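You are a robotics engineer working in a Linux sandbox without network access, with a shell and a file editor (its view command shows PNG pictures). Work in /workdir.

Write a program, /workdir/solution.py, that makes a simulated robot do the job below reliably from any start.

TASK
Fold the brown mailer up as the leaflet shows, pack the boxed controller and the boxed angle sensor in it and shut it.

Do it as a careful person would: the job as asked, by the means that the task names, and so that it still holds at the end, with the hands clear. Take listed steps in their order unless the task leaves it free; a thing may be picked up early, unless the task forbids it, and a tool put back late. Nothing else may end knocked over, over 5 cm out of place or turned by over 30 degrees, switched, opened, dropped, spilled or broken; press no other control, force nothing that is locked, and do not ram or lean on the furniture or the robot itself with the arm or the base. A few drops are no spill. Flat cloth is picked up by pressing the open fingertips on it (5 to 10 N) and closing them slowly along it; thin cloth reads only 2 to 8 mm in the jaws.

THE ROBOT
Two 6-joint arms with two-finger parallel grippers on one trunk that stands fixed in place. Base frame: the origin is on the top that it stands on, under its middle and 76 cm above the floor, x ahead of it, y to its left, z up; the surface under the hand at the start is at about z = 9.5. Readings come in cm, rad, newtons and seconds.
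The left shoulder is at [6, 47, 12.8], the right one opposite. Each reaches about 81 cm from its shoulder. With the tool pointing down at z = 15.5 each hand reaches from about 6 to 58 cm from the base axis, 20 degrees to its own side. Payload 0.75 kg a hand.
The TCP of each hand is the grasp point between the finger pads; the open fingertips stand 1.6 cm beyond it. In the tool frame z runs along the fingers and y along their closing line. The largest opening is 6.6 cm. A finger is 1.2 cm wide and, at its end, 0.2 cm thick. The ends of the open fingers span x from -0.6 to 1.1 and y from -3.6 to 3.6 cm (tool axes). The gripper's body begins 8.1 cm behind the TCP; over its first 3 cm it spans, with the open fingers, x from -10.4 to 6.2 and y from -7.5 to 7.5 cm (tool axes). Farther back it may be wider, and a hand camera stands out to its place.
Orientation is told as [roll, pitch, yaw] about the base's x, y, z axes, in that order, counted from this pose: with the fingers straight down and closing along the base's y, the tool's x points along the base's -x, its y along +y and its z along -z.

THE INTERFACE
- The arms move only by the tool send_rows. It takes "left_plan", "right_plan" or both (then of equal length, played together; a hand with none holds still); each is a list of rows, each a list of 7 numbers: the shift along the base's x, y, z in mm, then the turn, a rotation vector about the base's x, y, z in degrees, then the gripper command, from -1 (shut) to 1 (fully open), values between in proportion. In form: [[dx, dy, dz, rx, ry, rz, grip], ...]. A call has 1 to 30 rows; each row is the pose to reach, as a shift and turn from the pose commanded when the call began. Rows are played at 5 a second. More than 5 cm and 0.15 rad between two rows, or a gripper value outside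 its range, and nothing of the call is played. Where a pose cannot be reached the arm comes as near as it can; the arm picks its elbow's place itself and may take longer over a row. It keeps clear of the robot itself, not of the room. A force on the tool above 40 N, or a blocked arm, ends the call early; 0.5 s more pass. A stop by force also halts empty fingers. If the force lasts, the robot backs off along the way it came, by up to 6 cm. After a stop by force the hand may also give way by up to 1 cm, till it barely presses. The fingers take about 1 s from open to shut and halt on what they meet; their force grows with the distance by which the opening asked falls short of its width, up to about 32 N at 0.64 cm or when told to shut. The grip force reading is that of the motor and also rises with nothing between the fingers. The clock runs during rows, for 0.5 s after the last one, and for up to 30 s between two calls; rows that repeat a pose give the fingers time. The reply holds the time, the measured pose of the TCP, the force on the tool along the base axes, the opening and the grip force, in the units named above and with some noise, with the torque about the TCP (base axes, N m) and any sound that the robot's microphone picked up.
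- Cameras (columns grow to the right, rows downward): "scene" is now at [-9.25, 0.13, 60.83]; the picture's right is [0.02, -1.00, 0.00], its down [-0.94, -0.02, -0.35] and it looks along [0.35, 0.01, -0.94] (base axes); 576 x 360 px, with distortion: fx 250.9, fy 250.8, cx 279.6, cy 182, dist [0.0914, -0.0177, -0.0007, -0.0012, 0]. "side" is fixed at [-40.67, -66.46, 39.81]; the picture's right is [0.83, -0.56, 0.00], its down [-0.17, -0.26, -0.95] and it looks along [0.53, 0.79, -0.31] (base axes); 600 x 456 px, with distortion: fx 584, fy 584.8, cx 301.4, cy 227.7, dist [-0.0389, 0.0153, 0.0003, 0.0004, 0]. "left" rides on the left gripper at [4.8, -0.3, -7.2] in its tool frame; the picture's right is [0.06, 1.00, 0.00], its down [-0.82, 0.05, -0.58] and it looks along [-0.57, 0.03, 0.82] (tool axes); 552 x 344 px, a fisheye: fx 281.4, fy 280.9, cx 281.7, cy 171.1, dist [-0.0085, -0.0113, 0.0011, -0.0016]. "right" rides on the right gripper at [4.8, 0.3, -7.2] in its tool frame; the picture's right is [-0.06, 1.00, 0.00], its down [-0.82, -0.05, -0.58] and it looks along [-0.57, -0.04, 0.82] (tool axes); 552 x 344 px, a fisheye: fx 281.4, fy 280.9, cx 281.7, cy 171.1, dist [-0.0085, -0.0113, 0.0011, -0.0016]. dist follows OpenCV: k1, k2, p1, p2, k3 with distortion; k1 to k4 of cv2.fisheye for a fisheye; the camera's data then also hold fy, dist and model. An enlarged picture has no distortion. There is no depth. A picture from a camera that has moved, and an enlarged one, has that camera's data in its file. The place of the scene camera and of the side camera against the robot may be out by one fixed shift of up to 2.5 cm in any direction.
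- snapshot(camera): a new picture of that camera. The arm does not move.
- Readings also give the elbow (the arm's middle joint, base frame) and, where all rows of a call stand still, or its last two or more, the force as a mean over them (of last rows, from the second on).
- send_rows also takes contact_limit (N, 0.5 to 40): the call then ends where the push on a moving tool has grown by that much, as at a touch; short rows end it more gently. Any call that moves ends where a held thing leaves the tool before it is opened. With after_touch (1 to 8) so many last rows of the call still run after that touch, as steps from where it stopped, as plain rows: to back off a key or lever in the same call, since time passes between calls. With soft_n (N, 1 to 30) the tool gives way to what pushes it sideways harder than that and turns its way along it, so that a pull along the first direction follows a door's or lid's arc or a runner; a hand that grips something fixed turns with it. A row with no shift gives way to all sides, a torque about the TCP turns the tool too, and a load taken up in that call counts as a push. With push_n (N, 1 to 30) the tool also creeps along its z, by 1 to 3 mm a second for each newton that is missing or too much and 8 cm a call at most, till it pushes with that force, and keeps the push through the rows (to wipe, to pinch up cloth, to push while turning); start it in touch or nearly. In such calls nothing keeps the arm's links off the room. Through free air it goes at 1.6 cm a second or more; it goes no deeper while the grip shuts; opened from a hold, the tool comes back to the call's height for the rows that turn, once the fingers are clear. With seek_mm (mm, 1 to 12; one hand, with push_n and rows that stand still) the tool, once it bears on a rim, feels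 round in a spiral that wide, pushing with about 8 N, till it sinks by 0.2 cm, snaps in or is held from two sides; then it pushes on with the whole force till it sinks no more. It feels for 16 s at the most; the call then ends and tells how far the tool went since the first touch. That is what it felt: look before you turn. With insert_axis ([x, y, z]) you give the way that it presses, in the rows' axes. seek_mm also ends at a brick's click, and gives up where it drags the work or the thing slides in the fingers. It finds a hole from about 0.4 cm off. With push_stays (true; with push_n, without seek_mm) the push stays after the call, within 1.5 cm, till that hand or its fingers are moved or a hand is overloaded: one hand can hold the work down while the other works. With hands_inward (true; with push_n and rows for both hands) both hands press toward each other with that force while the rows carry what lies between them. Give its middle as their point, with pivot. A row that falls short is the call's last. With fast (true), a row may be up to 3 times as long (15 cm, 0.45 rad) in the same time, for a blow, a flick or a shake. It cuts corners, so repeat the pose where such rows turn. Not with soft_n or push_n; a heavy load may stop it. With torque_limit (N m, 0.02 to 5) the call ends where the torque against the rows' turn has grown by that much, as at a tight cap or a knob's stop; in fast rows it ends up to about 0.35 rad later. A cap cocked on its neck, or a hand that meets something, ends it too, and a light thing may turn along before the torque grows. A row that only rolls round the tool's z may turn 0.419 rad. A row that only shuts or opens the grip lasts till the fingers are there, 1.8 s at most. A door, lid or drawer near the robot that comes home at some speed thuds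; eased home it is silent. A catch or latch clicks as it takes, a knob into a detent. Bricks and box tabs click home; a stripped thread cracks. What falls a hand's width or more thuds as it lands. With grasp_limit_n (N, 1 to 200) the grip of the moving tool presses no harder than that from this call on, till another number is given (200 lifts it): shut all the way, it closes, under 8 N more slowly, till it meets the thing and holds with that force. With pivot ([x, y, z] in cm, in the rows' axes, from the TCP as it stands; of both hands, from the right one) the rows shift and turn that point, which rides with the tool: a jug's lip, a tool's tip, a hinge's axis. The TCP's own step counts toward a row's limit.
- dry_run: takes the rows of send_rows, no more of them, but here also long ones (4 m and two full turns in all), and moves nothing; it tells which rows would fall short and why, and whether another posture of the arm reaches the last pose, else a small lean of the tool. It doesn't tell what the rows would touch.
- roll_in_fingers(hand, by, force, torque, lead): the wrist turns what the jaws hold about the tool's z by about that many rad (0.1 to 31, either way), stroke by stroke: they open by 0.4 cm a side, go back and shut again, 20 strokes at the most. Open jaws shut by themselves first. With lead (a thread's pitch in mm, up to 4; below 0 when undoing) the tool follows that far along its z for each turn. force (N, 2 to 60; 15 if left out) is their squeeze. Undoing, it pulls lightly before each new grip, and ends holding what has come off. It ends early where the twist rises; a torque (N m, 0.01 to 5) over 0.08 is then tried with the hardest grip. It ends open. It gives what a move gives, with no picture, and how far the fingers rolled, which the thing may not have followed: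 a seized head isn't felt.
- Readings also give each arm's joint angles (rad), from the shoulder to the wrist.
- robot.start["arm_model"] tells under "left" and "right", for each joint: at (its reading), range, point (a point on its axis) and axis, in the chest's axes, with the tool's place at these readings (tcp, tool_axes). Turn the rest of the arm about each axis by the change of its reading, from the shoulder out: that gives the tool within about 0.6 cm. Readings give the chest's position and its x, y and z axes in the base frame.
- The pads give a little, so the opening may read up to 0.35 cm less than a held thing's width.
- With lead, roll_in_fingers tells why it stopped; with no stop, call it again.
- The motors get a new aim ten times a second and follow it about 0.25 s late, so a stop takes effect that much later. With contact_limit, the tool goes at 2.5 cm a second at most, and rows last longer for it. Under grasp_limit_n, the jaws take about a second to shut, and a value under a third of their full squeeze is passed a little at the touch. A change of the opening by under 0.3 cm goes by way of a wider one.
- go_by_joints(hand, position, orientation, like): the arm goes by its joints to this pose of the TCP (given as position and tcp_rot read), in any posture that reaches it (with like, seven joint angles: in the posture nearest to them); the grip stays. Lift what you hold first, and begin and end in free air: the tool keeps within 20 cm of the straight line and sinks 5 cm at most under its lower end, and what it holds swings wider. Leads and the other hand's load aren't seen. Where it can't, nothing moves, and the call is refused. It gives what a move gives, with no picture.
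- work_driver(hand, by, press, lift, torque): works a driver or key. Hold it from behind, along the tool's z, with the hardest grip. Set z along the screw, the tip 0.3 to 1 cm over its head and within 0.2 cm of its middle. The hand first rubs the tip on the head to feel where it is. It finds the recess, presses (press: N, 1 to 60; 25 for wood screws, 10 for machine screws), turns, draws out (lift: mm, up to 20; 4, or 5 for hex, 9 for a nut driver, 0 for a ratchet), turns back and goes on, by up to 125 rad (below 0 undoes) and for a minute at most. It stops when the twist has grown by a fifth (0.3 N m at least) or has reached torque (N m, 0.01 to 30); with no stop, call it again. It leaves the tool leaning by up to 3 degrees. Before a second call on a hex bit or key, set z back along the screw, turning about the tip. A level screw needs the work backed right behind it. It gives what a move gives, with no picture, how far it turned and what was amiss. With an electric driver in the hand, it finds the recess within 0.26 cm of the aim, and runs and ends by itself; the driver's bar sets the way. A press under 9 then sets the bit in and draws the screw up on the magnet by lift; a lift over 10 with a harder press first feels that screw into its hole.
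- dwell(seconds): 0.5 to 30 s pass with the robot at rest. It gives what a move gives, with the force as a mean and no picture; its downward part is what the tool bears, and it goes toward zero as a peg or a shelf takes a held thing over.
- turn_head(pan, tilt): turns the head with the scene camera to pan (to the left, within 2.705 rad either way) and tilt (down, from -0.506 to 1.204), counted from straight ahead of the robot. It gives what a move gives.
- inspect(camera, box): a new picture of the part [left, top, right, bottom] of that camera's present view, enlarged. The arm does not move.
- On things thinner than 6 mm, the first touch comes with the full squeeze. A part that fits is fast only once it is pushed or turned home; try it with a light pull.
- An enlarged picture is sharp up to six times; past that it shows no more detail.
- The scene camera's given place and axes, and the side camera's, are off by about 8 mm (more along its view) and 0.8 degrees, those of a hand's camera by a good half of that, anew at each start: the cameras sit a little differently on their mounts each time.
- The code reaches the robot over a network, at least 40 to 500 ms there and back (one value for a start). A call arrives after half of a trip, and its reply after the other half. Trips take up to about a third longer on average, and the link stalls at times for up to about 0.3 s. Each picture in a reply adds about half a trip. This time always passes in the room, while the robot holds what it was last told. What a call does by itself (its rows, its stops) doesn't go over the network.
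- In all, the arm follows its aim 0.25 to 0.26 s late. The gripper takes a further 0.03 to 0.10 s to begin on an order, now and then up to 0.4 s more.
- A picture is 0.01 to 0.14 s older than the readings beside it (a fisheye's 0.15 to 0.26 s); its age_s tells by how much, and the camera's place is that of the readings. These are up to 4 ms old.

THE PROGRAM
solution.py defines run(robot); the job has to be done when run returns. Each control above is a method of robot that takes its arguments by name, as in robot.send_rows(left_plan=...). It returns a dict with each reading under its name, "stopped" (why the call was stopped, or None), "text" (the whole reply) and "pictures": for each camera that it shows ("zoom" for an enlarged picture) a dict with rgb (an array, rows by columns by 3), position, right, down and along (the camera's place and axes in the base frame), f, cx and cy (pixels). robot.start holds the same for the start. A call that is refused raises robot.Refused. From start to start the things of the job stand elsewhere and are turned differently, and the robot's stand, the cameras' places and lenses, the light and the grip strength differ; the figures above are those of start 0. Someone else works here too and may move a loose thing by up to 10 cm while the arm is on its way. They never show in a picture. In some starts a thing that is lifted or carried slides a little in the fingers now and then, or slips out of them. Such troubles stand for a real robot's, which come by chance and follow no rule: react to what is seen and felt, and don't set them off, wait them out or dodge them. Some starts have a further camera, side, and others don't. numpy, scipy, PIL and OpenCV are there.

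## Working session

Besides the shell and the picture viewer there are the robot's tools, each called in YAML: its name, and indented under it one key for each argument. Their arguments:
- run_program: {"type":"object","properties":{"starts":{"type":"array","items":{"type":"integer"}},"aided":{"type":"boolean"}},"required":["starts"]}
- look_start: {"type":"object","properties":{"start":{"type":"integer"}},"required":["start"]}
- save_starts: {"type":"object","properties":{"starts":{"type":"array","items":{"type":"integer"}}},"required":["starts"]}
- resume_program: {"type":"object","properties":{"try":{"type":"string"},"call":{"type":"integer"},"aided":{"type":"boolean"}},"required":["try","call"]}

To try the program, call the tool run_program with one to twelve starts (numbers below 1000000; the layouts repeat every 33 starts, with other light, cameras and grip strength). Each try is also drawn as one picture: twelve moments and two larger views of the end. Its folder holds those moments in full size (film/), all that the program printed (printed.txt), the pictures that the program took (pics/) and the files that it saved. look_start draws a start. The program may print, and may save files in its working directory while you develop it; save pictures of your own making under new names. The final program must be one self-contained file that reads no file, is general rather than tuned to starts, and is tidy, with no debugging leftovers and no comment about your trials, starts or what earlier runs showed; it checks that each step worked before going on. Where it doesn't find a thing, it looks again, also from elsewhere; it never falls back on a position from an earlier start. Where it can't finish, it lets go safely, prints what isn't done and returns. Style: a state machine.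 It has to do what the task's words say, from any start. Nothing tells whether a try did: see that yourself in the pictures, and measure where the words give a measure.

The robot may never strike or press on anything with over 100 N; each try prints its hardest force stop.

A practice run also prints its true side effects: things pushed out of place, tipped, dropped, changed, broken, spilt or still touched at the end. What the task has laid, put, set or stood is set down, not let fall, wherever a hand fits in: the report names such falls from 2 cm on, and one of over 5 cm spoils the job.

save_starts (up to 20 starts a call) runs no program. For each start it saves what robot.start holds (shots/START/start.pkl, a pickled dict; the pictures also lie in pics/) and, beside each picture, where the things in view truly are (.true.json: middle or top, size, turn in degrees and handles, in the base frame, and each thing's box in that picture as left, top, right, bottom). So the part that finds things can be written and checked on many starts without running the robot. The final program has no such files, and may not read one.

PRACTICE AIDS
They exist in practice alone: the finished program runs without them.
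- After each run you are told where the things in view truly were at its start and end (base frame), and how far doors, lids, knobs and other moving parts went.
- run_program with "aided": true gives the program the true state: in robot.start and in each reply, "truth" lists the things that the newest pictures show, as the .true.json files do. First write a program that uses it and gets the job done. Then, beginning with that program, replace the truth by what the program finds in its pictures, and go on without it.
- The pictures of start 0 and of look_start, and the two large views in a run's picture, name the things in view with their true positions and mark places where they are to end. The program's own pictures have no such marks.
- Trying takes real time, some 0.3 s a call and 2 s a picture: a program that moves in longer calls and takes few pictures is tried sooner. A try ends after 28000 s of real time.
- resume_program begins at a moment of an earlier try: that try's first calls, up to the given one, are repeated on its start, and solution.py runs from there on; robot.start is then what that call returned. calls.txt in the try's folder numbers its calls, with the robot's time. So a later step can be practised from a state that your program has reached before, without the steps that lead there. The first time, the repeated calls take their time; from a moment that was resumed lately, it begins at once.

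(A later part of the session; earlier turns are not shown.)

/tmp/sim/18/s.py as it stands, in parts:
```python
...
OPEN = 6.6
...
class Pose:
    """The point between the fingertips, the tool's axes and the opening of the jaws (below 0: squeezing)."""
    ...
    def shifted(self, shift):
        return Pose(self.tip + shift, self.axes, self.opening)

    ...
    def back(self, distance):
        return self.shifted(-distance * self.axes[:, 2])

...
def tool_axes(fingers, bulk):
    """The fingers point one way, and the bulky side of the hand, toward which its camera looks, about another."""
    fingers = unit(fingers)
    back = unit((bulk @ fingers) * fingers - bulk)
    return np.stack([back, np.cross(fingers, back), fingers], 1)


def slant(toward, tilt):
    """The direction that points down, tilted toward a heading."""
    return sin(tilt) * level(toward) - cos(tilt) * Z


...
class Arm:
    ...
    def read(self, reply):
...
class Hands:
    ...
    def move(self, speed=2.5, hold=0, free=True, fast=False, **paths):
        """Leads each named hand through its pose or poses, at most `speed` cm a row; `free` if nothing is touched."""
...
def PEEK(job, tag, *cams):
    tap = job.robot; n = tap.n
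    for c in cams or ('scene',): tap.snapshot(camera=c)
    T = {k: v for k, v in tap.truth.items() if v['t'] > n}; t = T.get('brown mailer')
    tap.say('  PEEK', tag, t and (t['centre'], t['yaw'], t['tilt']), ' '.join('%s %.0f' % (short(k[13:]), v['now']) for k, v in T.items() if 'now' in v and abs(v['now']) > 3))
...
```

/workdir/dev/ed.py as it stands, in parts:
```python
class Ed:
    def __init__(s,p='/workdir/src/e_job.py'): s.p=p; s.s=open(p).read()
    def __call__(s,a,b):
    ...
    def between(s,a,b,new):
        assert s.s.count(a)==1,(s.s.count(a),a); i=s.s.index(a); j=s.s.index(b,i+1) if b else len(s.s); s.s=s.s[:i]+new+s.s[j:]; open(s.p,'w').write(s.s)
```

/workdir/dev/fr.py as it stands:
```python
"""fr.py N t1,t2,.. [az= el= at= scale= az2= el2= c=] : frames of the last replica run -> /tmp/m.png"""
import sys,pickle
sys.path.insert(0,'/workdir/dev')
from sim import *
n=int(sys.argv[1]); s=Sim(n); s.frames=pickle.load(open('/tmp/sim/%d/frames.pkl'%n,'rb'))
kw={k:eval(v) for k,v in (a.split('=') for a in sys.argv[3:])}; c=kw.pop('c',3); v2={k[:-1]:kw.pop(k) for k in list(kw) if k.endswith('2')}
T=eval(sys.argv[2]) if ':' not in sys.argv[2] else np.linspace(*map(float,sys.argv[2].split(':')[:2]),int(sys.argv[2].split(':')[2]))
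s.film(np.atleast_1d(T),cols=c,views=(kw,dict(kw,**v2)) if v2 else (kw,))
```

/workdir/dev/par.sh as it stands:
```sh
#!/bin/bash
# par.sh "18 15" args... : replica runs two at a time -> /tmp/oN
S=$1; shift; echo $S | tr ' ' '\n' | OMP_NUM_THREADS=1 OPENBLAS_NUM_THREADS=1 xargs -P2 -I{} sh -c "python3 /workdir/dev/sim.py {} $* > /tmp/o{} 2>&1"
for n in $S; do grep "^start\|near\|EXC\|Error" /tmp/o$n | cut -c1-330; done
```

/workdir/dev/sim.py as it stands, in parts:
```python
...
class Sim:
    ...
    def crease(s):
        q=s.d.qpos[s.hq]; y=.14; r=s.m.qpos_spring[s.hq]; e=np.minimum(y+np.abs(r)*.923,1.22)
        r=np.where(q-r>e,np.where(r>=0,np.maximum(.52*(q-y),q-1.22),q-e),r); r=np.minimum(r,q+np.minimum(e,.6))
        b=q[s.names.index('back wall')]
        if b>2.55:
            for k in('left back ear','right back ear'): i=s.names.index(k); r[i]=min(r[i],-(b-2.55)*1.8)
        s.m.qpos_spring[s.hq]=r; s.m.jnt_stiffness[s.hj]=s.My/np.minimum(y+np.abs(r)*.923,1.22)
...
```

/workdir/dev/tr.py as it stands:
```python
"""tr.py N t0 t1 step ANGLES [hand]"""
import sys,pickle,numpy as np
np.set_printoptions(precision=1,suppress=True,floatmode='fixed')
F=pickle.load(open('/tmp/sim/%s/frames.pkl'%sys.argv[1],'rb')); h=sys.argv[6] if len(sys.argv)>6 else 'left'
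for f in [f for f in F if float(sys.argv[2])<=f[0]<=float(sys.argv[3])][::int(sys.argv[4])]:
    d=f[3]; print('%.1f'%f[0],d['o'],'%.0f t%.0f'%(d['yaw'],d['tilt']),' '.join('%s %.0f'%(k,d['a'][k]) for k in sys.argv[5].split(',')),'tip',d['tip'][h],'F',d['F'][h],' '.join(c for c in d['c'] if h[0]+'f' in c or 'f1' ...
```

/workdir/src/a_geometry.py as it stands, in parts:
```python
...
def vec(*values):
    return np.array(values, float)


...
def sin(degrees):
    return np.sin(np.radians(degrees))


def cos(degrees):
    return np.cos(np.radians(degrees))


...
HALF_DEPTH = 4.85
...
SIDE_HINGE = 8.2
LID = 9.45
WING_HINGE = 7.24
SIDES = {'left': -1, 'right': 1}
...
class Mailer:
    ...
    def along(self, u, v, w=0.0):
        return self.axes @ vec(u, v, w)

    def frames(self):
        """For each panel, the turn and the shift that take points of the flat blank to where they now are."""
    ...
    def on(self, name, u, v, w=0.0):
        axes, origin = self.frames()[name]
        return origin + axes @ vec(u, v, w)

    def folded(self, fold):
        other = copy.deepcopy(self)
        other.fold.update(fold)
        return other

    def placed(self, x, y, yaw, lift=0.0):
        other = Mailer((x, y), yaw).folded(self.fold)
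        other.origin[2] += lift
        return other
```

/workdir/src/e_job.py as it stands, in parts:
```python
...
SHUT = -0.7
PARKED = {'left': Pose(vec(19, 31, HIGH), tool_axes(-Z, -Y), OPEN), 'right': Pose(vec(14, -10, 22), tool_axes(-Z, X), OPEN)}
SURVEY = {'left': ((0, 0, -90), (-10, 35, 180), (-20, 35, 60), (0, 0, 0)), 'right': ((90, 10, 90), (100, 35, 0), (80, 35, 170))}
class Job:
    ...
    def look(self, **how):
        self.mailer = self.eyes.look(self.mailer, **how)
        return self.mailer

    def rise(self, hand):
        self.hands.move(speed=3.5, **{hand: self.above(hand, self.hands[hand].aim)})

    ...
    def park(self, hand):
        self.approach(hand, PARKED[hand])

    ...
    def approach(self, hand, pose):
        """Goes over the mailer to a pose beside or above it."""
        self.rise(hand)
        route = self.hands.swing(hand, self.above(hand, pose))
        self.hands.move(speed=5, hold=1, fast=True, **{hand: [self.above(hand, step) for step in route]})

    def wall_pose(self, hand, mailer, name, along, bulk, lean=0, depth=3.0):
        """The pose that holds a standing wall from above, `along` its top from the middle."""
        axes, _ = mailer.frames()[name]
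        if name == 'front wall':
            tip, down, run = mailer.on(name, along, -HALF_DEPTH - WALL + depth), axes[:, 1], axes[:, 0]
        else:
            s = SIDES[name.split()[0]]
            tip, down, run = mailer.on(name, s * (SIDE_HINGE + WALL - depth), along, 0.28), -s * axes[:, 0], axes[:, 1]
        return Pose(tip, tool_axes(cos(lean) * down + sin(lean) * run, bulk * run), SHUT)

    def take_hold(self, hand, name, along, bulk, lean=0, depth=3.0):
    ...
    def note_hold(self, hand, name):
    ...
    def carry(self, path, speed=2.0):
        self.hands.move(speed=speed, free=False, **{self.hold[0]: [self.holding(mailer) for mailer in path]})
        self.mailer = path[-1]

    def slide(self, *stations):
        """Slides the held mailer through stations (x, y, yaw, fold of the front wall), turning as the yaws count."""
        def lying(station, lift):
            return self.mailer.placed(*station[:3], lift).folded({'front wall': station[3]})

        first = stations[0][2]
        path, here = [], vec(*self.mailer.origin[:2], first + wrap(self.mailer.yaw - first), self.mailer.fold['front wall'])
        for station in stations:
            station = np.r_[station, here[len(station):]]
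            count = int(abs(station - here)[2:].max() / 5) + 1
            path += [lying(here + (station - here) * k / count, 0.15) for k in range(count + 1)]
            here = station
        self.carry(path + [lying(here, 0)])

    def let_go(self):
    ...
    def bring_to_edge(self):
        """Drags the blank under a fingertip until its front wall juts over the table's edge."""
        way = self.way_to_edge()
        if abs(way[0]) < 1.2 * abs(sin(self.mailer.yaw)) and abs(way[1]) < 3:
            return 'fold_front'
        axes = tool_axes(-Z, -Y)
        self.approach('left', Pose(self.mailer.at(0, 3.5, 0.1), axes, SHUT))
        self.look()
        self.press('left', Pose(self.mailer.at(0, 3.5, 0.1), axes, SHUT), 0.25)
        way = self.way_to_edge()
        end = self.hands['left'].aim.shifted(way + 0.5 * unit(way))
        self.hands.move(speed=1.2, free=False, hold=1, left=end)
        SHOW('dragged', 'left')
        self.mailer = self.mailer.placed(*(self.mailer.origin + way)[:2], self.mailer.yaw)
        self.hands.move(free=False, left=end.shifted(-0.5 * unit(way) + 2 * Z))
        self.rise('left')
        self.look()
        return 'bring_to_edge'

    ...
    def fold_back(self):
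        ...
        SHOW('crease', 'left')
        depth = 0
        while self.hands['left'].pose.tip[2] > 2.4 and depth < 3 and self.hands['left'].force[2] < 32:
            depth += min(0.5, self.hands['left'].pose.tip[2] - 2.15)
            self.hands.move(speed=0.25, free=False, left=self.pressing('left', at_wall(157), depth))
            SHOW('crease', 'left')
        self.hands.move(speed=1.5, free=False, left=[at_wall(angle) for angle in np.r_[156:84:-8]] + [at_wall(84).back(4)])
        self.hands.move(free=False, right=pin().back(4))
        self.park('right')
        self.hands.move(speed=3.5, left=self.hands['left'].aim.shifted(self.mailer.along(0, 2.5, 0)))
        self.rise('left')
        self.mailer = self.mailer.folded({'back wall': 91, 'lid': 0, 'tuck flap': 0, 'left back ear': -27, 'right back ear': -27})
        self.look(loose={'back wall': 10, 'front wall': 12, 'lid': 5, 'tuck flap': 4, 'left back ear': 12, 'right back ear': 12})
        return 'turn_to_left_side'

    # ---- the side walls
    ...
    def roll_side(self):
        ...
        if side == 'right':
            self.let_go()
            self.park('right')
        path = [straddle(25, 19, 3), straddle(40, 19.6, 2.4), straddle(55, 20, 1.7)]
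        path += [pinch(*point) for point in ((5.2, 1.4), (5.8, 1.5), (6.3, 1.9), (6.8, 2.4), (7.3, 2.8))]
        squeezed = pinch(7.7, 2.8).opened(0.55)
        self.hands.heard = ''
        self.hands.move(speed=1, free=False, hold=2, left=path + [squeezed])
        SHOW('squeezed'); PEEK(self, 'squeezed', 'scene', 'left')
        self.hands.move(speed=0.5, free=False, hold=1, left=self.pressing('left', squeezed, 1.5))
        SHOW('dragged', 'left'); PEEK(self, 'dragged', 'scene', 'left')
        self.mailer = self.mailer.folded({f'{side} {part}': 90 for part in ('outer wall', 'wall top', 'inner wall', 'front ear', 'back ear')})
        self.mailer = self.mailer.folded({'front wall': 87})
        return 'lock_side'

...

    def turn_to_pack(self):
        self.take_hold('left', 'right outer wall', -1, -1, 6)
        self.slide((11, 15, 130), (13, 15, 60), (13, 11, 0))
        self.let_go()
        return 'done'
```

View /tmp/m.png

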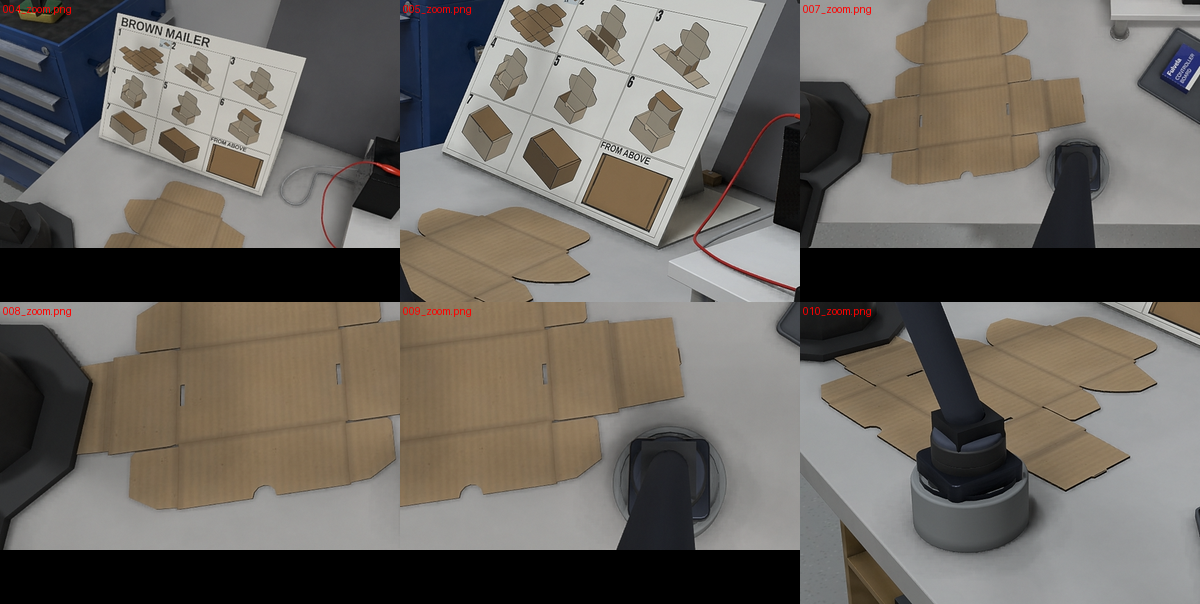

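```bash
cd /workdir; cat dev/ed.py
python3 - <<'E'
import sys; sys.path.insert(0,'dev')
from ed import Ed
e=Ed('src/e_job.py')
e("        SHOW('squeezed'); PEEK(self, 'squeezed', 'scene', 'left')\n","        SHOW('squeezed')\n")
e("        SHOW('dragged', 'left'); PEEK(self, 'dragged', 'scene', 'left')\n","        SHOW('dragged', 'left')\n")
e("""        else:
            s = SIDES[name.split()[0]]
""","""        elif name == 'tuck flap':
            tip, down, run = mailer.on(name, along, TUCK_HINGE + TUCK - depth), -axes[:, 1], axes[:, 0]
        else:
            s = SIDES[name.split()[0]]
""")
e("""    def slide(self, *stations):""","""    def slide(self, *stations, lift=0.15):""")
e("/ count, 0.15) for k","/ count, lift) for k")
s=open('src/e_job.py').read(); s=s[:s.index("    def turn_to_pack(self):")].rstrip()+'\n'; open('src/e_job.py','w').write(s)
e=Ed('src/a_geometry.py')
e("LID = 9.45\n","LID_HINGE = 11.1\nTUCK_HINGE = 20.55\nTUCK = 5.6\n")
E
grep -n "LID\b" src/*.py
cat > src/g_shut.py <<'E'
    # ---- shutting

    def turn_to_pack(self):
        self.take_hold('left', 'tuck flap', 0, -1)
        self.slide((12, 17, 150), (12, 17, 20), lift=0.4)
        self.look(loose={'back wall': 4, 'lid': 5, 'tuck flap': 5})
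        self.side = 'left'
        return 'fold_wing'

    def wing_pose(self, angle, behind):
        """One fingertip on the outer face of the wing in hand, folded by that angle; the other that far behind the lid."""
        s, axes = SIDES[self.side], self.mailer.frames()['lid'][0]
        u, w = WING_HINGE + 3.2 * cos(angle) + 0.35 * sin(angle), 3.2 * sin(angle) - 0.1 * cos(angle)
        tip = self.mailer.on('lid', s * u, LID_HINGE + 4.4, (w - behind) / 2)
        return Pose(tip, tool_axes(axes @ vec(-s * sin(57), -cos(57), 0), Z), max(0, w + behind))

    def fold_wing(self):
        """The left hand turns a wing to the right one, which sweeps it round and pinches its crease."""
        name = f'{self.side} lid wing'
        self.slide(*([(12, 18, 20), (13, 18, 108)] if self.side == 'left' else [(12, 18, 108), (11, 18, 200), (9, 18, 262)]), lift=0.4)
        self.look(loose={'back wall': 4, 'lid': 5, 'tuck flap': 5})
        self.note_hold('left', 'tuck flap')
        start = self.wing_pose(-22, 1.3)
        self.approach('right', start.back(5))
        self.hands.move(right=[start.back(5), start])
        path = [self.wing_pose(angle, np.interp(angle, (110, 160), (1.3, 0.1))) for angle in np.r_[-10:171:15]]
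        self.hands.move(speed=0.7, free=False, hold=3, right=path + [self.wing_pose(174, 0.1)])
        SHOW('pinched')
        PEEK(self, 'pinched', 'scene', 'right')
        self.hands.move(speed=0.7, free=False, right=path[:5:-1] + [self.wing_pose(70, 1.3).back(5)])
        self.mailer = self.mailer.folded({name: 90})
        self.look(loose={name: 12, 'lid': 4, 'back wall': 4}, hands=['right'])
        self.hands.move(right=self.hands['right'].aim.back(6))
        if self.side == 'left':
            self.side = 'right'
            return 'fold_wing'
        return 'fold_tuck'

    def fold_tuck(self):
        self.slide((10, 17, 262), (12, 16, 200), (14, 14, 160), lift=0.4)
        self.look(loose={'back wall': 4, 'lid': 5, 'tuck flap': 5})
        self.note_hold('left', 'tuck flap')
        pressed = self.mailer.placed(*self.mailer.origin[:2], self.mailer.yaw, -0.15)
        self.carry([pressed.folded({'tuck flap': angle}) for angle in np.r_[0:101:4]])
        SHOW('tuck', 'left')
        PEEK(self, 'tuck', 'scene')
        self.carry([pressed.folded({'tuck flap': angle}) for angle in np.r_[96:51:-4]])
        self.let_go()
        self.look(loose={'back wall': 4, 'lid': 6, 'tuck flap': 12})
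        return 'shut_lid'

    def astride(self, lid, tuck, gap=0.0):
        """The open hand astride the tuck's crease: one fingertip on the tuck, the other on the lid or `gap` off it."""
        mailer = self.mailer.folded({'lid': lid + 90 - self.mailer.fold['back wall'], 'tuck flap': tuck})
        axes, origin = tool_axes(mailer.along(0, sin(15), -cos(15)), mailer.along(-1, 0)), mailer.on('lid', 0, LID_HINGE, -0.1)
        front, line = mailer.on('tuck flap', 0, TUCK_HINGE + 3.4, -0.1), mailer.along(0, cos(15), sin(15))
        normal = mailer.frames()['lid'][0][:, 2]
        opening = min(OPEN, (origin - front) @ normal / (line @ normal) + gap)
        return Pose(front + opening / 2 * line, axes, opening)

    def shut_lid(self):
        """The right hand backs the mailer; the left one leans the lid over and leads the tuck in behind the front wall."""
        def backstop():
            tip = self.mailer.on('back wall', -1, HALF_DEPTH + 4, -0.35)
            return Pose(tip, tool_axes(slant(95, 57), Z), SHUT)

        first = self.mailer.fold['tuck flap'] - 20
        self.approach('right', backstop().back(4))
        self.approach('left', self.astride(-4, first, 9))
        self.look()
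        self.hands.move(right=[backstop().back(4), backstop().back(0.5)], left=self.astride(-4, first, 9).shifted(3 * Z))
        self.hands.move(speed=0.5, free=False, right=backstop())
        path = [(-4, first, 9), (-3, 60, 7), (-2, 75, 4), (0, 90, 2), (8, 95, 0.3), (16, 98, 0), (24, 102, 0), (32, 107, 0), (42, 113, 0)]
        self.hands.move(speed=0.6, free=False, hold=1, left=[self.astride(*step) for step in path])
        SHOW('leant')
        PEEK(self, 'leant', 'scene', 'left')
        self.hands.move(speed=0.4, free=False, hold=1, left=[self.astride(*step) for step in ((48, 115), (54, 115), (60, 113), (66, 108))])
        SHOW('entered')
        PEEK(self, 'entered', 'scene', 'left')

        def on_lid(angle, reach):
            tip = self.mailer.folded({'lid': angle + 90 - self.mailer.fold['back wall']}).on('lid', 0, LID_HINGE + reach, -0.1)
            return Pose(tip + self.mailer.along(0, -OPEN / 2), tool_axes(-Z, self.mailer.along(-1, 0)), OPEN)

        self.hands.move(speed=0.5, free=False, hold=1, left=[on_lid(angle, 6.5) for angle in (68, 76, 84, 90, 93)])
        SHOW('shut')
        PEEK(self, 'shut', 'scene', 'left')
        self.hands.move(speed=1, free=False, left=on_lid(90, 6.5).back(6), right=backstop().back(5))
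        self.rise('left')
        self.mailer = self.mailer.folded({'lid': 90, 'tuck flap': 90})
        PEEK(self, 'free', 'scene', 'left')
        return 'done'
E
dev/par.sh "18 6" resume=turn_to_right_side; tail -40 /tmp/o18
```

```text
class Ed:
    def __init__(s,p='/workdir/src/e_job.py'): s.p=p; s.s=open(p).read()
    def __call__(s,a,b):
        assert s.s.count(a)==1,(s.s.count(a),a); s.s=s.s.replace(a,b); open(s.p,'w').write(s.s)
    def between(s,a,b,new):
        assert s.s.count(a)==1,(s.s.count(a),a); i=s.s.index(a); j=s.s.index(b,i+1) if b else len(s.s); s.s=s.s[:i]+new+s.s[j:]; open(s.p,'w').write(s.s)
start 18 t 397 peak 38 {'name': 'brown mailer', 'centre': [7.9, 18.6, 0.1], 'yaw': -97.8, 'tilt': 0} FW 82 BW 91 L 10 TF -14 RFE 89 RBE 89 ROW 88 RWT 85 RIW 84 RLWi 106 LFE 89 LBE 89 LOW 89 LWT 86 LIW 84 LLWi 106 {'left', 'right'}
  near right lid wing/left rail 0.6 @292-292
  near left d405/right rail -0.0 @344-347
  near post/right rail 0.0 @388-392; -0.0 @395-397
397 #232 EXC Failed: the move was stopped: force | 1377:run > 1257:fold_wing > 602:move > 630:play
start 6 t 366 peak 14 {'name': 'brown mailer', 'centre': [9.1, 17.8, 0.2], 'yaw': -98.2, 'tilt': 1} FW 82 BW 90 RFE 89 RBE 89 ROW 88 RWT 85 RIW 84 LFE 89 LBE 89 LOW 88 LWT 86 LIW 84 LLWi 99 {'right', 'left'}
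  near right lid wing/left rail 0.4 @271-272
  near tuck flap/left d405 -0.1 @306-311
  near lid/left d405 -0.0 @306-311
366 #212 EXC Failed: the right hand cannot reach [13.8  7.2 10.8] | 1377:run > 1252:fold_wing > 598:move > 550:lead
270 #161   bear r tip [18.7   8.47  3.32] err [0.2  0.37 1.07] rot [ 1.44 -0.04 -0.42] F [ 0.7 -0.8  0.8] w 0.81
270 #162   look 241 1.00 at [10.73 10.43  0.1 ] yaw 151.7 err [ 0.03 -0.07 -0.1 ] -0.2 tilt 1 FW 81/82 BW 85/84 LFE 90/89 LBE 90/89 LOW 88/89 LWT 90/91 LIW 90/88 RBE -16/-16
270 #162 STATE fold_ears
282 #166   ear l tip [ 7.71 15.93  1.73] err [-0.25 -0.05 -0.07] rot [-0.03  0.31 -0.36] F [-2.7 -0.2 -0.8] w -0.01
285 #169   look 269 0.96 at [10.54 10.16  0.1 ] yaw 152.1 err [ 0.04 -0.04 -0.  ] -0.2 tilt 0 FW 81/82 BW 85/84 LFE 90/89 LBE 90/89 LOW 88/89 LWT 90/91 LIW 90/88 RFE 82/85 RBE -16/-16
292 #171   ear l tip [4.5  9.31 1.62] err [ 0.14  0.19 -0.17] rot [0.31 0.22 0.53] F [-1.2  2.3 -0.8] w 0.0
296 #174   look 277 0.98 at [10.64 10.13  0.1 ] yaw 152.1 err [-0.06  0.03  0.  ] -0.2 tilt 0 FW 82/82 BW 85/84 LFE 90/89 LBE 90/89 LOW 88/89 LWT 90/91 LIW 90/88 RFE 82/85 RBE 82/90
296 #174 STATE raise_side
310 #181   up l tip [ 7.17 11.49 13.07] err [-0.19  0.08 -0.11] rot [0.13 0.5  0.12] F [-2.1  1.6  0.8] w 6.6
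310 #181   up r tip [18.49  8.26  3.31] err [-0.01  0.16  1.05] rot [0.83 0.14 0.27] F [ 1.1 -0.6  0.6] w 0.8
312 #184   look 434 0.97 at [10.45 10.17  0.09] yaw 152.2 err [-0.05 -0.03 -0.01] -0.2 tilt 0 FW 81/82 BW 85/84 LFE 90/89 LBE 90/89 LOW 88/89 LWT 90/91 LIW 90/88 RFE 82/85 RBE 82/90 ROW 44/4
312 #184 STATE roll_side
329 #192 TEXT ['a click']
329 #192   squeezed l tip [ 3.25 13.55  2.91] err [ 0.09 -0.01 -0.02] rot [-0.04 -0.12 -0.  ] F [ 0.2 -0.1  0.4] w 0.72
329 #192   squeezed r tip [ 14. -10.  22.] err [ 0.  0. -0.] rot [-0.   -0.    0.03] F [-0.  0.  0.] w 6.6
331 #193   dragged l tip [ 3.24 14.03  1.59] err [ 0.03 -0.2   0.17] rot [-0.43  0.04  0.15] F [-0.5 -0.3  5.3] w 0.82
331 #193 STATE lock_side
336 #196   pressed l tip [ 3.44 14.1   6.63] err [-0.08 -0.47  0.53] rot [-0.99  0.87  1.03] F [ 0.6  1.5 14.7] w -0.01
337 #197   pressed l tip [ 3.59 14.41  5.98] err [ 0.06 -0.15  0.13] rot [-0.29  0.17  0.38] F [ 0.4 -0.8  1.9] w 0.0
339 #200   look 214 0.99 at [ 9.31 10.67  0.1 ] yaw 150.6 err [-0.09 -0.03  0.  ] -0.1 tilt 0 FW 82/82 BW 85/84 LFE 90/88 LBE 90/89 LOW 87/88 LWT 90/86 LIW 90/84 RFE 90/88 RBE 90/89 ROW 90/8
339 #200 STATE turn_to_pack
343 #203   look 214 0.99 at [ 9.32 10.67  0.1 ] yaw 150.6 err [-0.08 -0.03  0.  ] -0.1 tilt 0 FW 82/82 BW 85/84 LFE 90/88 LBE 90/89 LOW 87/88 LWT 90/86 LIW 90/84 RFE 90/88 RBE 90/89 ROW 90/8
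346 #205   hold l tip [ 7.43  4.18 19.99] err [ 1.32 -0.78  1.67] rot [-4.08 -4.39 -0.38] F [-2.1 -2.  38.2] w 0.19
354 #208   look 81 0.50 at [ 7.24 18.42  0.1 ] yaw 19.8 err [ 0.54 -0.58 -0.7 ] 0.6 tilt 5 FW 82/82 BW 89/91 L 6/10 TF -4/-15 LFE 90/89 LBE 90/89 LOW 87/89 LWT 90/86 LIW 90/84 RFE 90/89 RBE 
354 #210   look 176 0.79 at [ 7.03 19.02  0.1 ] yaw 18.7 err [ 0.33  0.02 -0.7 ] -0.5 tilt 5 FW 84/82 BW 91/91 L 7/10 TF -10/-15 LFE 90/89 LBE 90/89 LOW 87/89 LWT 90/86 LIW 90/84 RFE 90/89 R
354 #210 STATE fold_wing
360 #212   look 178 0.96 at [11.02 17.98  0.1 ] yaw 107.6 err [ 0.12 -0.12 -0.2 ] -0.4 tilt 1 FW 82/82 BW 92/91 L 13/13 TF -13/-13 LFE 90/89 LBE 90/89 LOW 88/89 LWT 90/86 LIW 90/84 RFE 90/89
360 #212   hold l tip [ 9.31 15.68 19.86] err [-0.89  0.21 -0.11] rot [0.66 2.35 0.06] F [0.1 0.5 1.8] w 0.2
371 #216   pinched l tip [ 9.41 15.83 19.84] err [-0.78  0.36 -0.14] rot [0.97 2.16 0.37] F [ 0.6 -0.1  0. ] w 0.19
371 #216   pinched r tip [ 9.08 12.87 10.51] err [ 0.06 -0.17 -0.05] rot [-0.33  0.25  0.14] F [  0.  -10.6   3. ] w 0.91
371 #218   PEEK pinched ([11.1, 18.2, 0.2], 108.5, 1) FW 82 BW 91 L 13 TF -13 RFE 89 RBE 89 ROW 89 RWT 85 RIW 84 LFE 89 LBE 89 LOW 89 LWT 86 LIW 84 LLWi 176
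375 #221   look 257 0.95 at [11.23 17.89  0.11] yaw 107.7 err [ 0.03 -0.11 -0.09] -0.4 tilt 1 FW 82/82 BW 91/91 L 12/12 TF -13/-12 LFE 90/89 LBE 90/89 LOW 89/89 LWT 90/86 LIW 90/84 LLWi 91/1
376 #222 STATE fold_wing
384 #225   look 157 0.91 at [ 8.11 18.21  0.1 ] yaw -97.5 err [-0.09  0.01  0.  ] -0.0 tilt 0 FW 82/82 BW 90/91 L 13/12 TF -15/-16 LFE 90/89 LBE 90/89 LOW 88/89 LWT 90/86 LIW 90/84 LLWi 91/1
384 #225   hold l tip [11.12 19.38 19.79] err [-0.75  0.1  -0.12] rot [0.54 1.97 0.09] F [-0.5 -0.1  1.7] w 0.19
394 #229   pinched l tip [11.23 19.69 19.82] err [-0.64  0.41 -0.09] rot [ 1.23  1.75 -0.46] F [-1.  -0.1 -0.4] w 0.2
394 #229   pinched r tip [11.14 13.63 10.51] err [-0.06 -0.05 -0.09] rot [-0.14 -0.08  0.07] F [ 0.3 -4.5  0.2] w 0.72
394 #231   PEEK pinched ([8.0, 18.8, 0.1], -98.3, 0) FW 82 BW 91 L 10 TF -14 RFE 89 RBE 89 ROW 88 RWT 85 RIW 84 RLWi 176 LFE 89 LBE 89 LOW 89 LWT 86 LIW 84 LLWi 106
397 #232 EXC Failed: the move was stopped: force | 1377:run > 1257:fold_wing > 602:move > 630:play
75 s
```

```bash
cd /workdir; grep -n "STATE\|hold" /tmp/o6 | tail -12 | cut -c1-150; python3 dev/fr.py 6 305,307,309,311 az=150 el=25 at=8,10,14 scale=6 c=4
```

```text
8:237 #139 STATE hold_for_side
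10:247 #146   hold r tip [18.67  8.76  3.35] err [ 0.01 -0.   -0.  ] rot [ 0.    0.01 -0.09] F [ 0.3 -0.2  0.1] w 0.82
13:249 #149 STATE fold_ears
18:275 #161 STATE raise_side
22:292 #171 STATE roll_side
27:310 #180 STATE lock_side
31:318 #187 STATE turn_to_pack
33:325 #192   hold l tip [ 7.08  6.48 18.44] err [0.02 0.   0.04] rot [-0.06 -0.01  0.04] F [-0.  -0.1  0. ] w 0.2
35:333 #195 STATE fold_wing
37:338 #197   hold l tip [ 8.58 16.55 18.42] err [-0.03 -0.01 -0.01] rot [-0.    0.11  0.01] F [-0.1 -0.2  0.5] w 0.2
44:354 #207 STATE fold_wing
46:362 #210   hold l tip [13.63 17.36 18.44] err [0.07 0.03 0.02] rot [-0.02 -0.07  0.08] F [0.1 0.1 0.4] w 0.2
```

View /tmp/m.png

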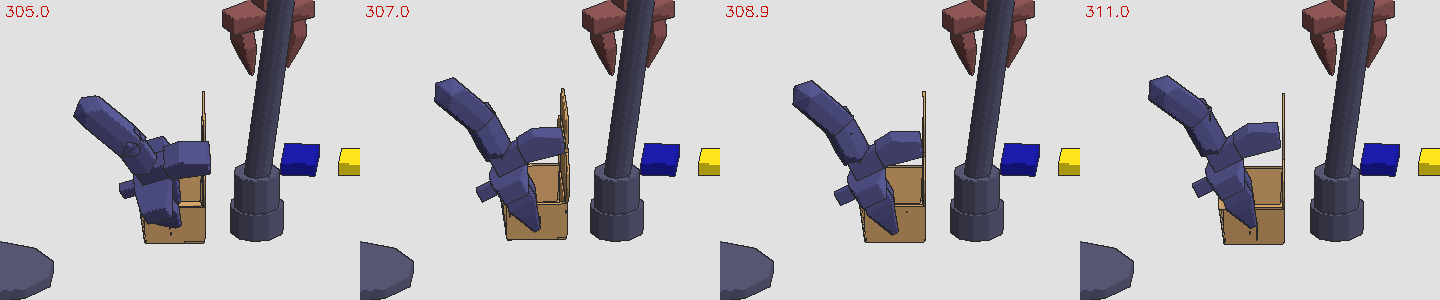

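```bash
cd /workdir; python3 - <<'E'
import sys; sys.path.insert(0,'dev')
from ed import Ed
e=Ed('src/e_job.py')
e("Pose(vec(14, -10, 22)","Pose(vec(14, -17, 22)")
e=Ed('src/g_shut.py')
e("        self.take_hold('left', 'tuck flap', 0, -1)\n","        self.park('right')\n        self.take_hold('left', 'tuck flap', 0, -1)\n")
e("self.side = 'left'\n        return 'fold_wing'","self.side = 'right'\n        return 'fold_wing'")
e("vec(-s * sin(57), -cos(57), 0)","vec(-s * sin(53), -cos(53), 0)")
e("[(12, 18, 20), (13, 18, 108)] if self.side == 'left' else [(12, 18, 108), (11, 18, 200), (9, 18, 262)]","[(10, 18, 0), (7.5, 18, -58)] if self.side == 'right' else [(10, 18, -30), (13, 18, 108)]")
e.between("        self.hands.move(right=self.hands['right'].aim.back(6))","    def fold_tuck","""        self.park('right')
        if self.side == 'right':
            self.side = 'left'
            return 'fold_wing'
        return 'fold_tuck'

""")
e("self.slide((10, 17, 262), (12, 16, 200), (14, 14, 160), lift=0.4)","self.slide((14, 15, 160), lift=0.4)")
e.between("    def astride",None,'''    def leant(self, lid, tuck):
        """The mailer with its lid that far from upright and its tuck folded that far."""
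        return self.mailer.folded({'lid': lid + 90 - self.mailer.fold['back wall'], 'tuck flap': tuck})

    def spanning(self, front, back):
        """The pose with its fingertips at these two points, in the plane in which the lid swings."""
        right = self.mailer.along(1, 0)
        return Pose((front + back) / 2, tool_axes(np.cross(back - front, right), -right), np.linalg.norm(back - front))

    def shut_lid(self):
        """With one fingertip on the lid and one on the tuck, leans the lid over and leads the tuck in behind the front wall."""
        def on_tuck(lid, tuck):
            return self.leant(lid, tuck).on('tuck flap', 0, TUCK_HINGE + 3.3, -0.1)

        def on_lid(lid, reach=5.2):
            return self.leant(lid, 0).on('lid', 0, LID_HINGE + reach, -0.1)

        def pushing(lid, tuck):
            return self.spanning(on_tuck(lid, tuck), on_tuck(lid, tuck) + OPEN * self.mailer.along(0, cos(28), -sin(28)))

        def astride(lid, tuck):
            return self.spanning(on_tuck(lid, tuck), on_lid(lid))

        def bearing(lid, reach, tilt):
            return self.spanning(on_lid(lid, reach) - OPEN * self.mailer.along(0, cos(tilt), sin(tilt)), on_lid(lid, reach))

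        rest = self.mailer.fold['lid'] + self.mailer.fold['back wall'] - 90
        first = self.mailer.fold['tuck flap'] - 20
        self.approach('left', pushing(rest, first))
        self.look()
        self.hands.move(left=[pushing(rest, first).shifted(2 * Z), pushing(rest, first)])
        path = [pushing(rest, tuck) for tuck in np.linspace(first, 88, 6)] + [pushing(rest / 2 + 10, 92)]
        self.hands.move(speed=0.6, free=False, hold=1, left=path + [astride(*step) for step in ((20, 95), (28, 100), (36, 107), (43, 113))])
        SHOW('leant', 'left')
        PEEK(self, 'leant', 'scene', 'left')
        self.hands.move(speed=0.4, free=False, hold=1, left=[astride(*step) for step in ((48, 115), (54, 115), (60, 114), (66, 110))])
        SHOW('entered', 'left')
        PEEK(self, 'entered', 'scene', 'left')
        self.hands.move(speed=0.5, free=False, hold=1, left=[bearing(lid, 5.2, tilt) for lid, tilt in ((67, 9), (76, 3), (84, 0), (90, 0), (94, 0))])
        SHOW('shut', 'left')
        PEEK(self, 'shut', 'scene', 'left')
        self.hands.move(speed=1, free=False, left=bearing(90, 5.2, 0).back(6))
        self.mailer = self.mailer.folded({'lid': 90, 'tuck flap': 90})
        PEEK(self, 'free', 'scene', 'left')
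        return 'done'
''')
E
dev/par.sh "18 6" resume=turn_to_pack; cat /tmp/o18 | sed -E 's/ (LFE|LBE|RFE|RBE|LOW|LWT|LIW|ROW|RWT|RIW) [0-9/]+//g'
```

```text
start 18 t 439 peak 7 {'name': 'brown mailer', 'centre': [13.4, 13.5, 0.1], 'yaw': 159.9, 'tilt': 0} FW 82 BW 90 L 92 TF 87 RFE 89 RBE 89 ROW 88 RWT 85 RIW 84 RLWi 103 LFE 89 LBE 89 LOW 89 LWT 86 LIW 84 LLWi 99 {'right', 'left'}
  near left d405/right d405 0.9 @396-396; 1.1 @399-399
start 6 t 418 peak 13 {'name': 'brown mailer', 'centre': [13.1, 12.2, 0.3], 'yaw': 160.8, 'tilt': 3} FW 82 BW 91 L 46 TF 44 RFE 89 RBE 89 ROW 88 RWT 85 RIW 84 RLWi 103 LFE 89 LBE 89 LOW 89 LWT 86 LIW 84 LLWi 99 {'left', 'right'}
  near front wall/left rail 0.3 @394-394
start 18 t 439 peak 7 {'name': 'brown mailer', 'centre': [13.4, 13.5, 0.1], 'yaw': 159.9, 'tilt': 0} FW 82 BW 90 L 92 TF 87 RLWi 103 LLWi 99 {'right', 'left'}
  near left d405/right d405 0.9 @396-396; 1.1 @399-399
339 #200 STATE turn_to_pack
345 #205   look 214 0.99 at [ 9.32 10.67  0.1 ] yaw 150.6 err [-0.08 -0.03  0.  ] -0.1 tilt 0 FW 82/82 BW 85/84
348 #207   hold l tip [ 6.15  4.96 18.31] err [ 0.04 -0.   -0.01] rot [-0.   -0.05  0.  ] F [-0.1 -0.1 -0. ] w 0.19
356 #210   look 178 0.99 at [11.86 16.87  0.1 ] yaw 19.8 err [-0.04 -0.03  0.  ] -0.1 tilt 0 FW 82/82 BW 85/84
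356 #210 STATE fold_wing
360 #212   look 234 0.92 at [ 7.37 18.07  0.1 ] yaw -58.1 err [-0.03 -0.03 -0.  ] -0.0 tilt 0 FW 82/82 BW 84/84
360 #212   hold l tip [13.11 21.54 18.31] err [ 0.04  0.02 -0.  ] rot [ 0.04 -0.06  0.06] F [ 0.1 -0.   0.3] w 0.19
371 #216   pinched l tip [12.99 21.88 18.29] err [-0.08  0.36 -0.01] rot [ 0.83  0.19 -0.04] F [0.6 0.3 0.1] w 0.18
371 #216   pinched r tip [14.68 17.32 10.34] err [ 0.24 -0.33 -0.37] rot [-0.78 -0.49  0.34] F [ 0.5 -6.7 -0. ] w 0.7
371 #218   PEEK pinched ([6.3, 18.3, 0.8], -58.2, 7) FW 82 BW 84 L 5 RLWi 173
375 #221   look 334 0.91 at [ 7.31 18.04  0.11] yaw -58.1 err [ 0.01 -0.06  0.01] -0.0 tilt 0 FW 82/82 BW 84/84
379 #223 STATE fold_wing
388 #226   look 64 1.00 at [12.83 17.85  0.1 ] yaw 108.1 err [ 0.03 -0.15 -0.  ] -0.0 tilt 0 FW 82/82 BW 85/84
388 #226   hold l tip [ 6.55 16.01 18.31] err [-0.03 -0.    0.  ] rot [-0.02  0.07 -0.  ] F [-0.2 -0.2  0.5] w 0.19
398 #230   pinched l tip [ 6.52 16.42 18.32] err [-0.06  0.42  0.01] rot [0.93 0.22 0.58] F [ 0.4 -0.3  0.2] w 0.2
398 #230   pinched r tip [ 9.17 12.07 10.53] err [ 0.46 -0.14 -0.19] rot [-0.23 -0.68  0.05] F [ 1.3 -6.5  0.2] w 0.76
398 #232   PEEK pinched ([13.6, 19.2, 0.8], 109.0, 6) FW 82 BW 85 L 3 RLWi 103 LLWi 169
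402 #235   look 217 0.90 at [12.88 18.    0.11] yaw 108.2 err [-0.02  0.    0.01] 0.1 tilt 0 FW 81/82 BW 85/84 LLWi 100/99
406 #237 STATE fold_tuck
409 #239   look 113 0.99 at [13.78 14.94  0.1 ] yaw 159.9 err [-0.02 -0.06 -0.  ] -0.1 tilt 0 FW 81/82 BW 85/84 LLWi 100/99
409 #239   hold l tip [11.59  8.93 18.33] err [-0.   -0.01  0.02] rot [-0.05  0.01 -0.01] F [ 0.  -0.2  0.6] w 0.19
415 #240   tuck l tip [12.62 11.4  15.48] err [ 0.12 -0.01  0.24] rot [-0.51  0.16  0.21] F [0.6 0.2 1.7] w 0.18
415 #241   PEEK tuck ([13.9, 14.8, 0.2], 159.9, 1) FW 82 BW 84 TF 99 RLWi 103 LLWi 99
421 #245   look 174 0.97 at [13.84 14.8   0.1 ] yaw 160.1 err [-0.06 -0.    0.  ] -0.0 tilt 0 FW 82/82 BW 85/84 TF 48/48 LLWi 100/99
421 #245 STATE shut_lid
424 #248   look 157 0.97 at [13.84 14.8   0.1 ] yaw 160.1 err [-0.06 -0.    0.  ] -0.0 tilt 0 FW 82/82 BW 85/84 TF 48/48 LLWi 100/99
432 #250   leant l tip [14.15 15.13 10.35] err [0.21 0.08 0.12] rot [ 0.06 -0.37 -0.  ] F [0.8 1.6 3.8] w 4.57
432 #252   PEEK leant ([13.6, 13.7, 0.1], 159.9, 0) FW 82 BW 91 L 45 TF 102 RLWi 103 LLWi 99
435 #253   entered l tip [14.36 15.97  7.92] err [ 0.03 -0.18  0.21] rot [-0.52  0.07  0.28] F [0.4 0.2 4.4] w 4.61
435 #255   PEEK entered ([13.4, 13.2, 0.1], 159.8, 0) FW 78 BW 90 L 66 TF 95 RLWi 103 LLWi 99
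437 #256   shut l tip [14.89 17.62  6.17] err [-0.   -0.09  0.11] rot [-0.25 -0.02  0.07] F [0.1 0.2 2.9] w 6.6
437 #258   PEEK shut ([13.4, 13.4, 0.1], 159.8, 0) FW 82 BW 90 L 92 TF 87 RLWi 103 LLWi 99
439 #261   PEEK free ([13.4, 13.5, 0.1], 159.9, 0) FW 82 BW 90 L 92 TF 87 RLWi 103 LLWi 99
439 #261 END done cpu 41
44 s
```

```bash
cd /workdir; tail -16 /tmp/o6 | sed -E 's/ (LFE|LBE|RFE|RBE|LOW|LWT|LIW|ROW|RWT|RIW) [0-9/]+//g'; python3 dev/tr.py 6 404 416 3 FW,BW,L,TF | cut -c1-190; python3 dev/fr.py 6 406,408,409.5,411,412.5,414 az=160 el=5 at=13,14,11 scale=11 c=3 bare=1
```

```text
388 #226   look 119 0.99 at [13.89 14.81  0.1 ] yaw 160.0 err [ 0.09  0.21 -0.  ] 0.3 tilt 0 FW 81/82 BW 91/91 LLWi 99/99
388 #226   hold l tip [12.38 10.62 18.41] err [-0.01 -0.01  0.01] rot [-0.04  0.04  0.  ] F [-0.  -0.1  0.9] w 0.2
394 #227   tuck l tip [13.25 12.86 15.26] err [0.06 0.02 0.22] rot [-0.45  0.24  0.08] F [0.2 0.4 2. ] w 0.17
394 #228   PEEK tuck ([13.6, 13.6, 0.1], 159.8, 0) FW 82 BW 91 L 6 TF 94 RLWi 103 LLWi 99
400 #232   look 189 0.99 at [13.76 14.19  0.1 ] yaw 160.1 err [0.06 0.19 0.  ] 0.3 tilt 0 FW 81/82 BW 91/91 TF 45/45 LLWi 99/99 RB
400 #232 STATE shut_lid
403 #235   look 189 0.99 at [13.76 14.19  0.1 ] yaw 160.1 err [0.06 0.19 0.  ] 0.3 tilt 0 FW 81/82 BW 91/91 TF 44/45 LLWi 99/99 RB
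411 #237   leant l tip [14.28 15.14 10.36] err [0.19 0.08 0.1 ] rot [ 0.1  -0.3  -0.01] F [0.6 1.6 4.4] w 4.58
411 #239   PEEK leant ([13.7, 13.6, 0.1], 159.9, 0) FW 82 BW 91 L 44 TF 104 RLWi 103 LLWi 99
413 #240   entered l tip [14.55 16.12  7.8 ] err [ 0.07 -0.03  0.06] rot [-0.11 -0.08  0.06] F [0.5 0.7 2.2] w 4.7
413 #242   PEEK entered ([13.3, 12.6, 0.1], 159.9, 0) FW 82 BW 91 L 69 TF 82 RLWi 103 LLWi 99
416 #243   shut l tip [14.9  17.31  6.49] err [-0.14 -0.4   0.4 ] rot [-1.04  0.29  0.28] F [ 2.  -0.3 13.3] w 6.6
416 #245   PEEK shut ([13.2, 12.1, -0.0], 160.9, 0) FW 82 BW 91 L 87 TF 18 RLWi 103 LLWi 99
418 #248   PEEK free ([13.1, 12.2, 0.3], 160.8, 3) FW 82 BW 91 L 46 TF 44 RLWi 103 LLWi 99
418 #248 END done cpu 44
46 s
404.0 [13.7 14.0  0.1] 160 t0 FW 82 BW 91 L 0 TF 45 tip [ 2.7 -1.4 21.9] F [0.0 0.0 0.0] BW/LWT BW/RWT LBE/LIW LBE/LOW LFE/LOW RBE/RIW RBE/ROW RFE/ROW
404.6 [13.7 14.0  0.1] 160 t0 FW 82 BW 91 L 0 TF 45 tip [ 0.4  5.1 19.5] F [0.0 0.0 0.0] BW/LWT BW/RWT LBE/LIW LBE/LOW LFE/LOW RBE/RIW RBE/ROW RFE/ROW
405.5 [13.7 14.0  0.1] 160 t0 FW 82 BW 91 L 0 TF 45 tip [ 0.0  6.0 17.0] F [0.0 0.0 0.0] BW/LWT BW/RWT LBE/LIW LBE/LOW LFE/LOW RBE/RIW RBE/ROW RFE/ROW
406.1 [13.7 14.0  0.1] 160 t0 FW 82 BW 91 L 0 TF 45 tip [ 0.0  5.2 16.5] F [0.0 0.0 0.0] BW/LWT BW/RWT LBE/LIW LBE/LOW LFE/LOW RBE/RIW RBE/ROW RFE/ROW
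406.7 [13.7 14.0  0.1] 160 t0 FW 82 BW 91 L 2 TF 58 tip [ 0.0  4.5 15.8] F [ 0.2 -0.2  1.9] BW/LWT BW/RWT LBE/LIW LBE/LOW LFE/LOW RBE/RIW RBE/ROW RFE/ROW TF/lf1
407.3 [13.7 14.0  0.1] 160 t0 FW 82 BW 91 L 2 TF 75 tip [-0.0  4.0 14.9] F [ 0.4 -0.8  3.7] LBE/LIW LBE/LOW LFE/LOW RBE/RIW RBE/ROW RFE/ROW TF/lf1
407.9 [13.7 13.9  0.1] 160 t0 FW 82 BW 91 L 7 TF 86 tip [-0.0  3.2 13.9] F [ 0.1 -0.5  4.4] BW/LIW BW/LWT BW/RIW BW/RWT LBE/LIW LBE/LOW LFE/LOW RBE/RIW RBE/ROW RFE/ROW TF/lf1
408.5 [13.7 13.9  0.1] 160 t0 FW 82 BW 91 L 15 TF 90 tip [-0.0  1.8 13.1] F [ 0.4 -0.8  4.6] BW/LIW BW/LWT BW/RIW BW/RWT LBE/LIW LBE/LOW LFE/LOW RBE/RIW RBE/ROW RFE/ROW TF/lf1
409.1 [13.7 13.9  0.1] 160 t0 FW 82 BW 91 L 23 TF 91 tip [-0.0  0.4 12.4] F [ 0.5 -1.7  4.7] BW/LIW BW/LWT BW/RIW BW/RWT LBE/LIW LBE/LOW LFE/LOW RBE/RIW RBE/ROW RFE/ROW TF/lf1
409.7 [13.7 13.8  0.1] 160 t0 FW 82 BW 91 L 35 TF 100 tip [-0.0 -0.7 11.2] F [ 0.5 -1.7  4.6] BW/LWT BW/RWT L/lf-1 LBE/LIW LBE/LOW LFE/LOW RBE/RIW RBE/ROW RFE/ROW TF/lf1
410.3 [13.7 13.7  0.1] 160 t0 FW 82 BW 91 L 44 TF 104 tip [-0.0 -1.4 10.3] F [ 0.5 -2.6  6.0] L/lf-1 LBE/LIW LBE/LOW LFE/LOW RBE/RIW RBE/ROW RFE/ROW TF/lf1
411.2 [13.7 13.6  0.1] 160 t0 FW 82 BW 91 L 48 TF 106 tip [-0.0 -1.6  9.8] F [-0.1 -1.6  3.9] BW/LIW BW/LWT BW/RIW BW/RWT L/lf-1 LBE/LIW LBE/LOW LFE/LOW RBE/RIW RBE/ROW RFE/ROW TF/lf1
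411.8 [13.5 12.9  0.1] 160 t0 FW 81 BW 91 L 59 TF 91 tip [-0.0 -2.7  9.0] F [ 0.2 -2.2  6.2] BW/LIW BW/LWT BW/RIW BW/RWT L/lf-1 LBE/LIW RBE/RIW TF/lf1
412.4 [13.3 12.6  0.1] 160 t0 FW 82 BW 91 L 67 TF 84 tip [-0.0 -3.4  7.9] F [-0.6  0.0  2.0] BW/LIW BW/LWT BW/RIW BW/RWT L/lf-1 LBE/LIW LBE/LOW LFE/LOW RBE/RIW RBE/ROW TF/lf1
413.3 [13.2 12.3  0.1] 160 t0 FW 82 BW 91 L 69 TF 69 tip [-0.0 -4.0  7.8] F [-0.4  0.3  1.8] BW/LIW BW/LWT BW/RIW BW/RWT L/lf-1 LBE/LIW LBE/LOW LFE/LOW RBE/RIW RFE/ROW TF/lf1
413.9 [13.1 12.2  0.2] 160 t1 FW 82 BW 91 L 72 TF 52 tip [ 0.0 -4.8  7.8] F [-0.4  1.2  2.4] BW/LIW BW/LWT BW/RIW BW/RWT L/lf-1 LBE/LIW LBE/LOW LFE/LOW RBE/RIW RFE/ROW
414.5 [13.1 12.2  0.2] 160 t1 FW 82 BW 91 L 82 TF 50 tip [ 0.0 -5.2  7.1] F [-0.3  1.5  3.0] BW/LIW BW/LWT BW/RIW BW/RWT FW/TF L/lf-1 LBE/LIW LBE/LOW LFE/LOW RBE/RIW RBE/ROW RFE/ROW
415.1 [13.1 12.2  0.1] 160 t0 FW 81 BW 91 L 87 TF 17 tip [ 0.0 -5.2  6.5] F [ 1.1 -2.3 14.5] BW/LIW BW/LWT BW/RIW BW/RWT FW/TF L/lf-1 LBE/LIW LBE/LOW LFE/LOW RBE/RIW RFE/ROW
```

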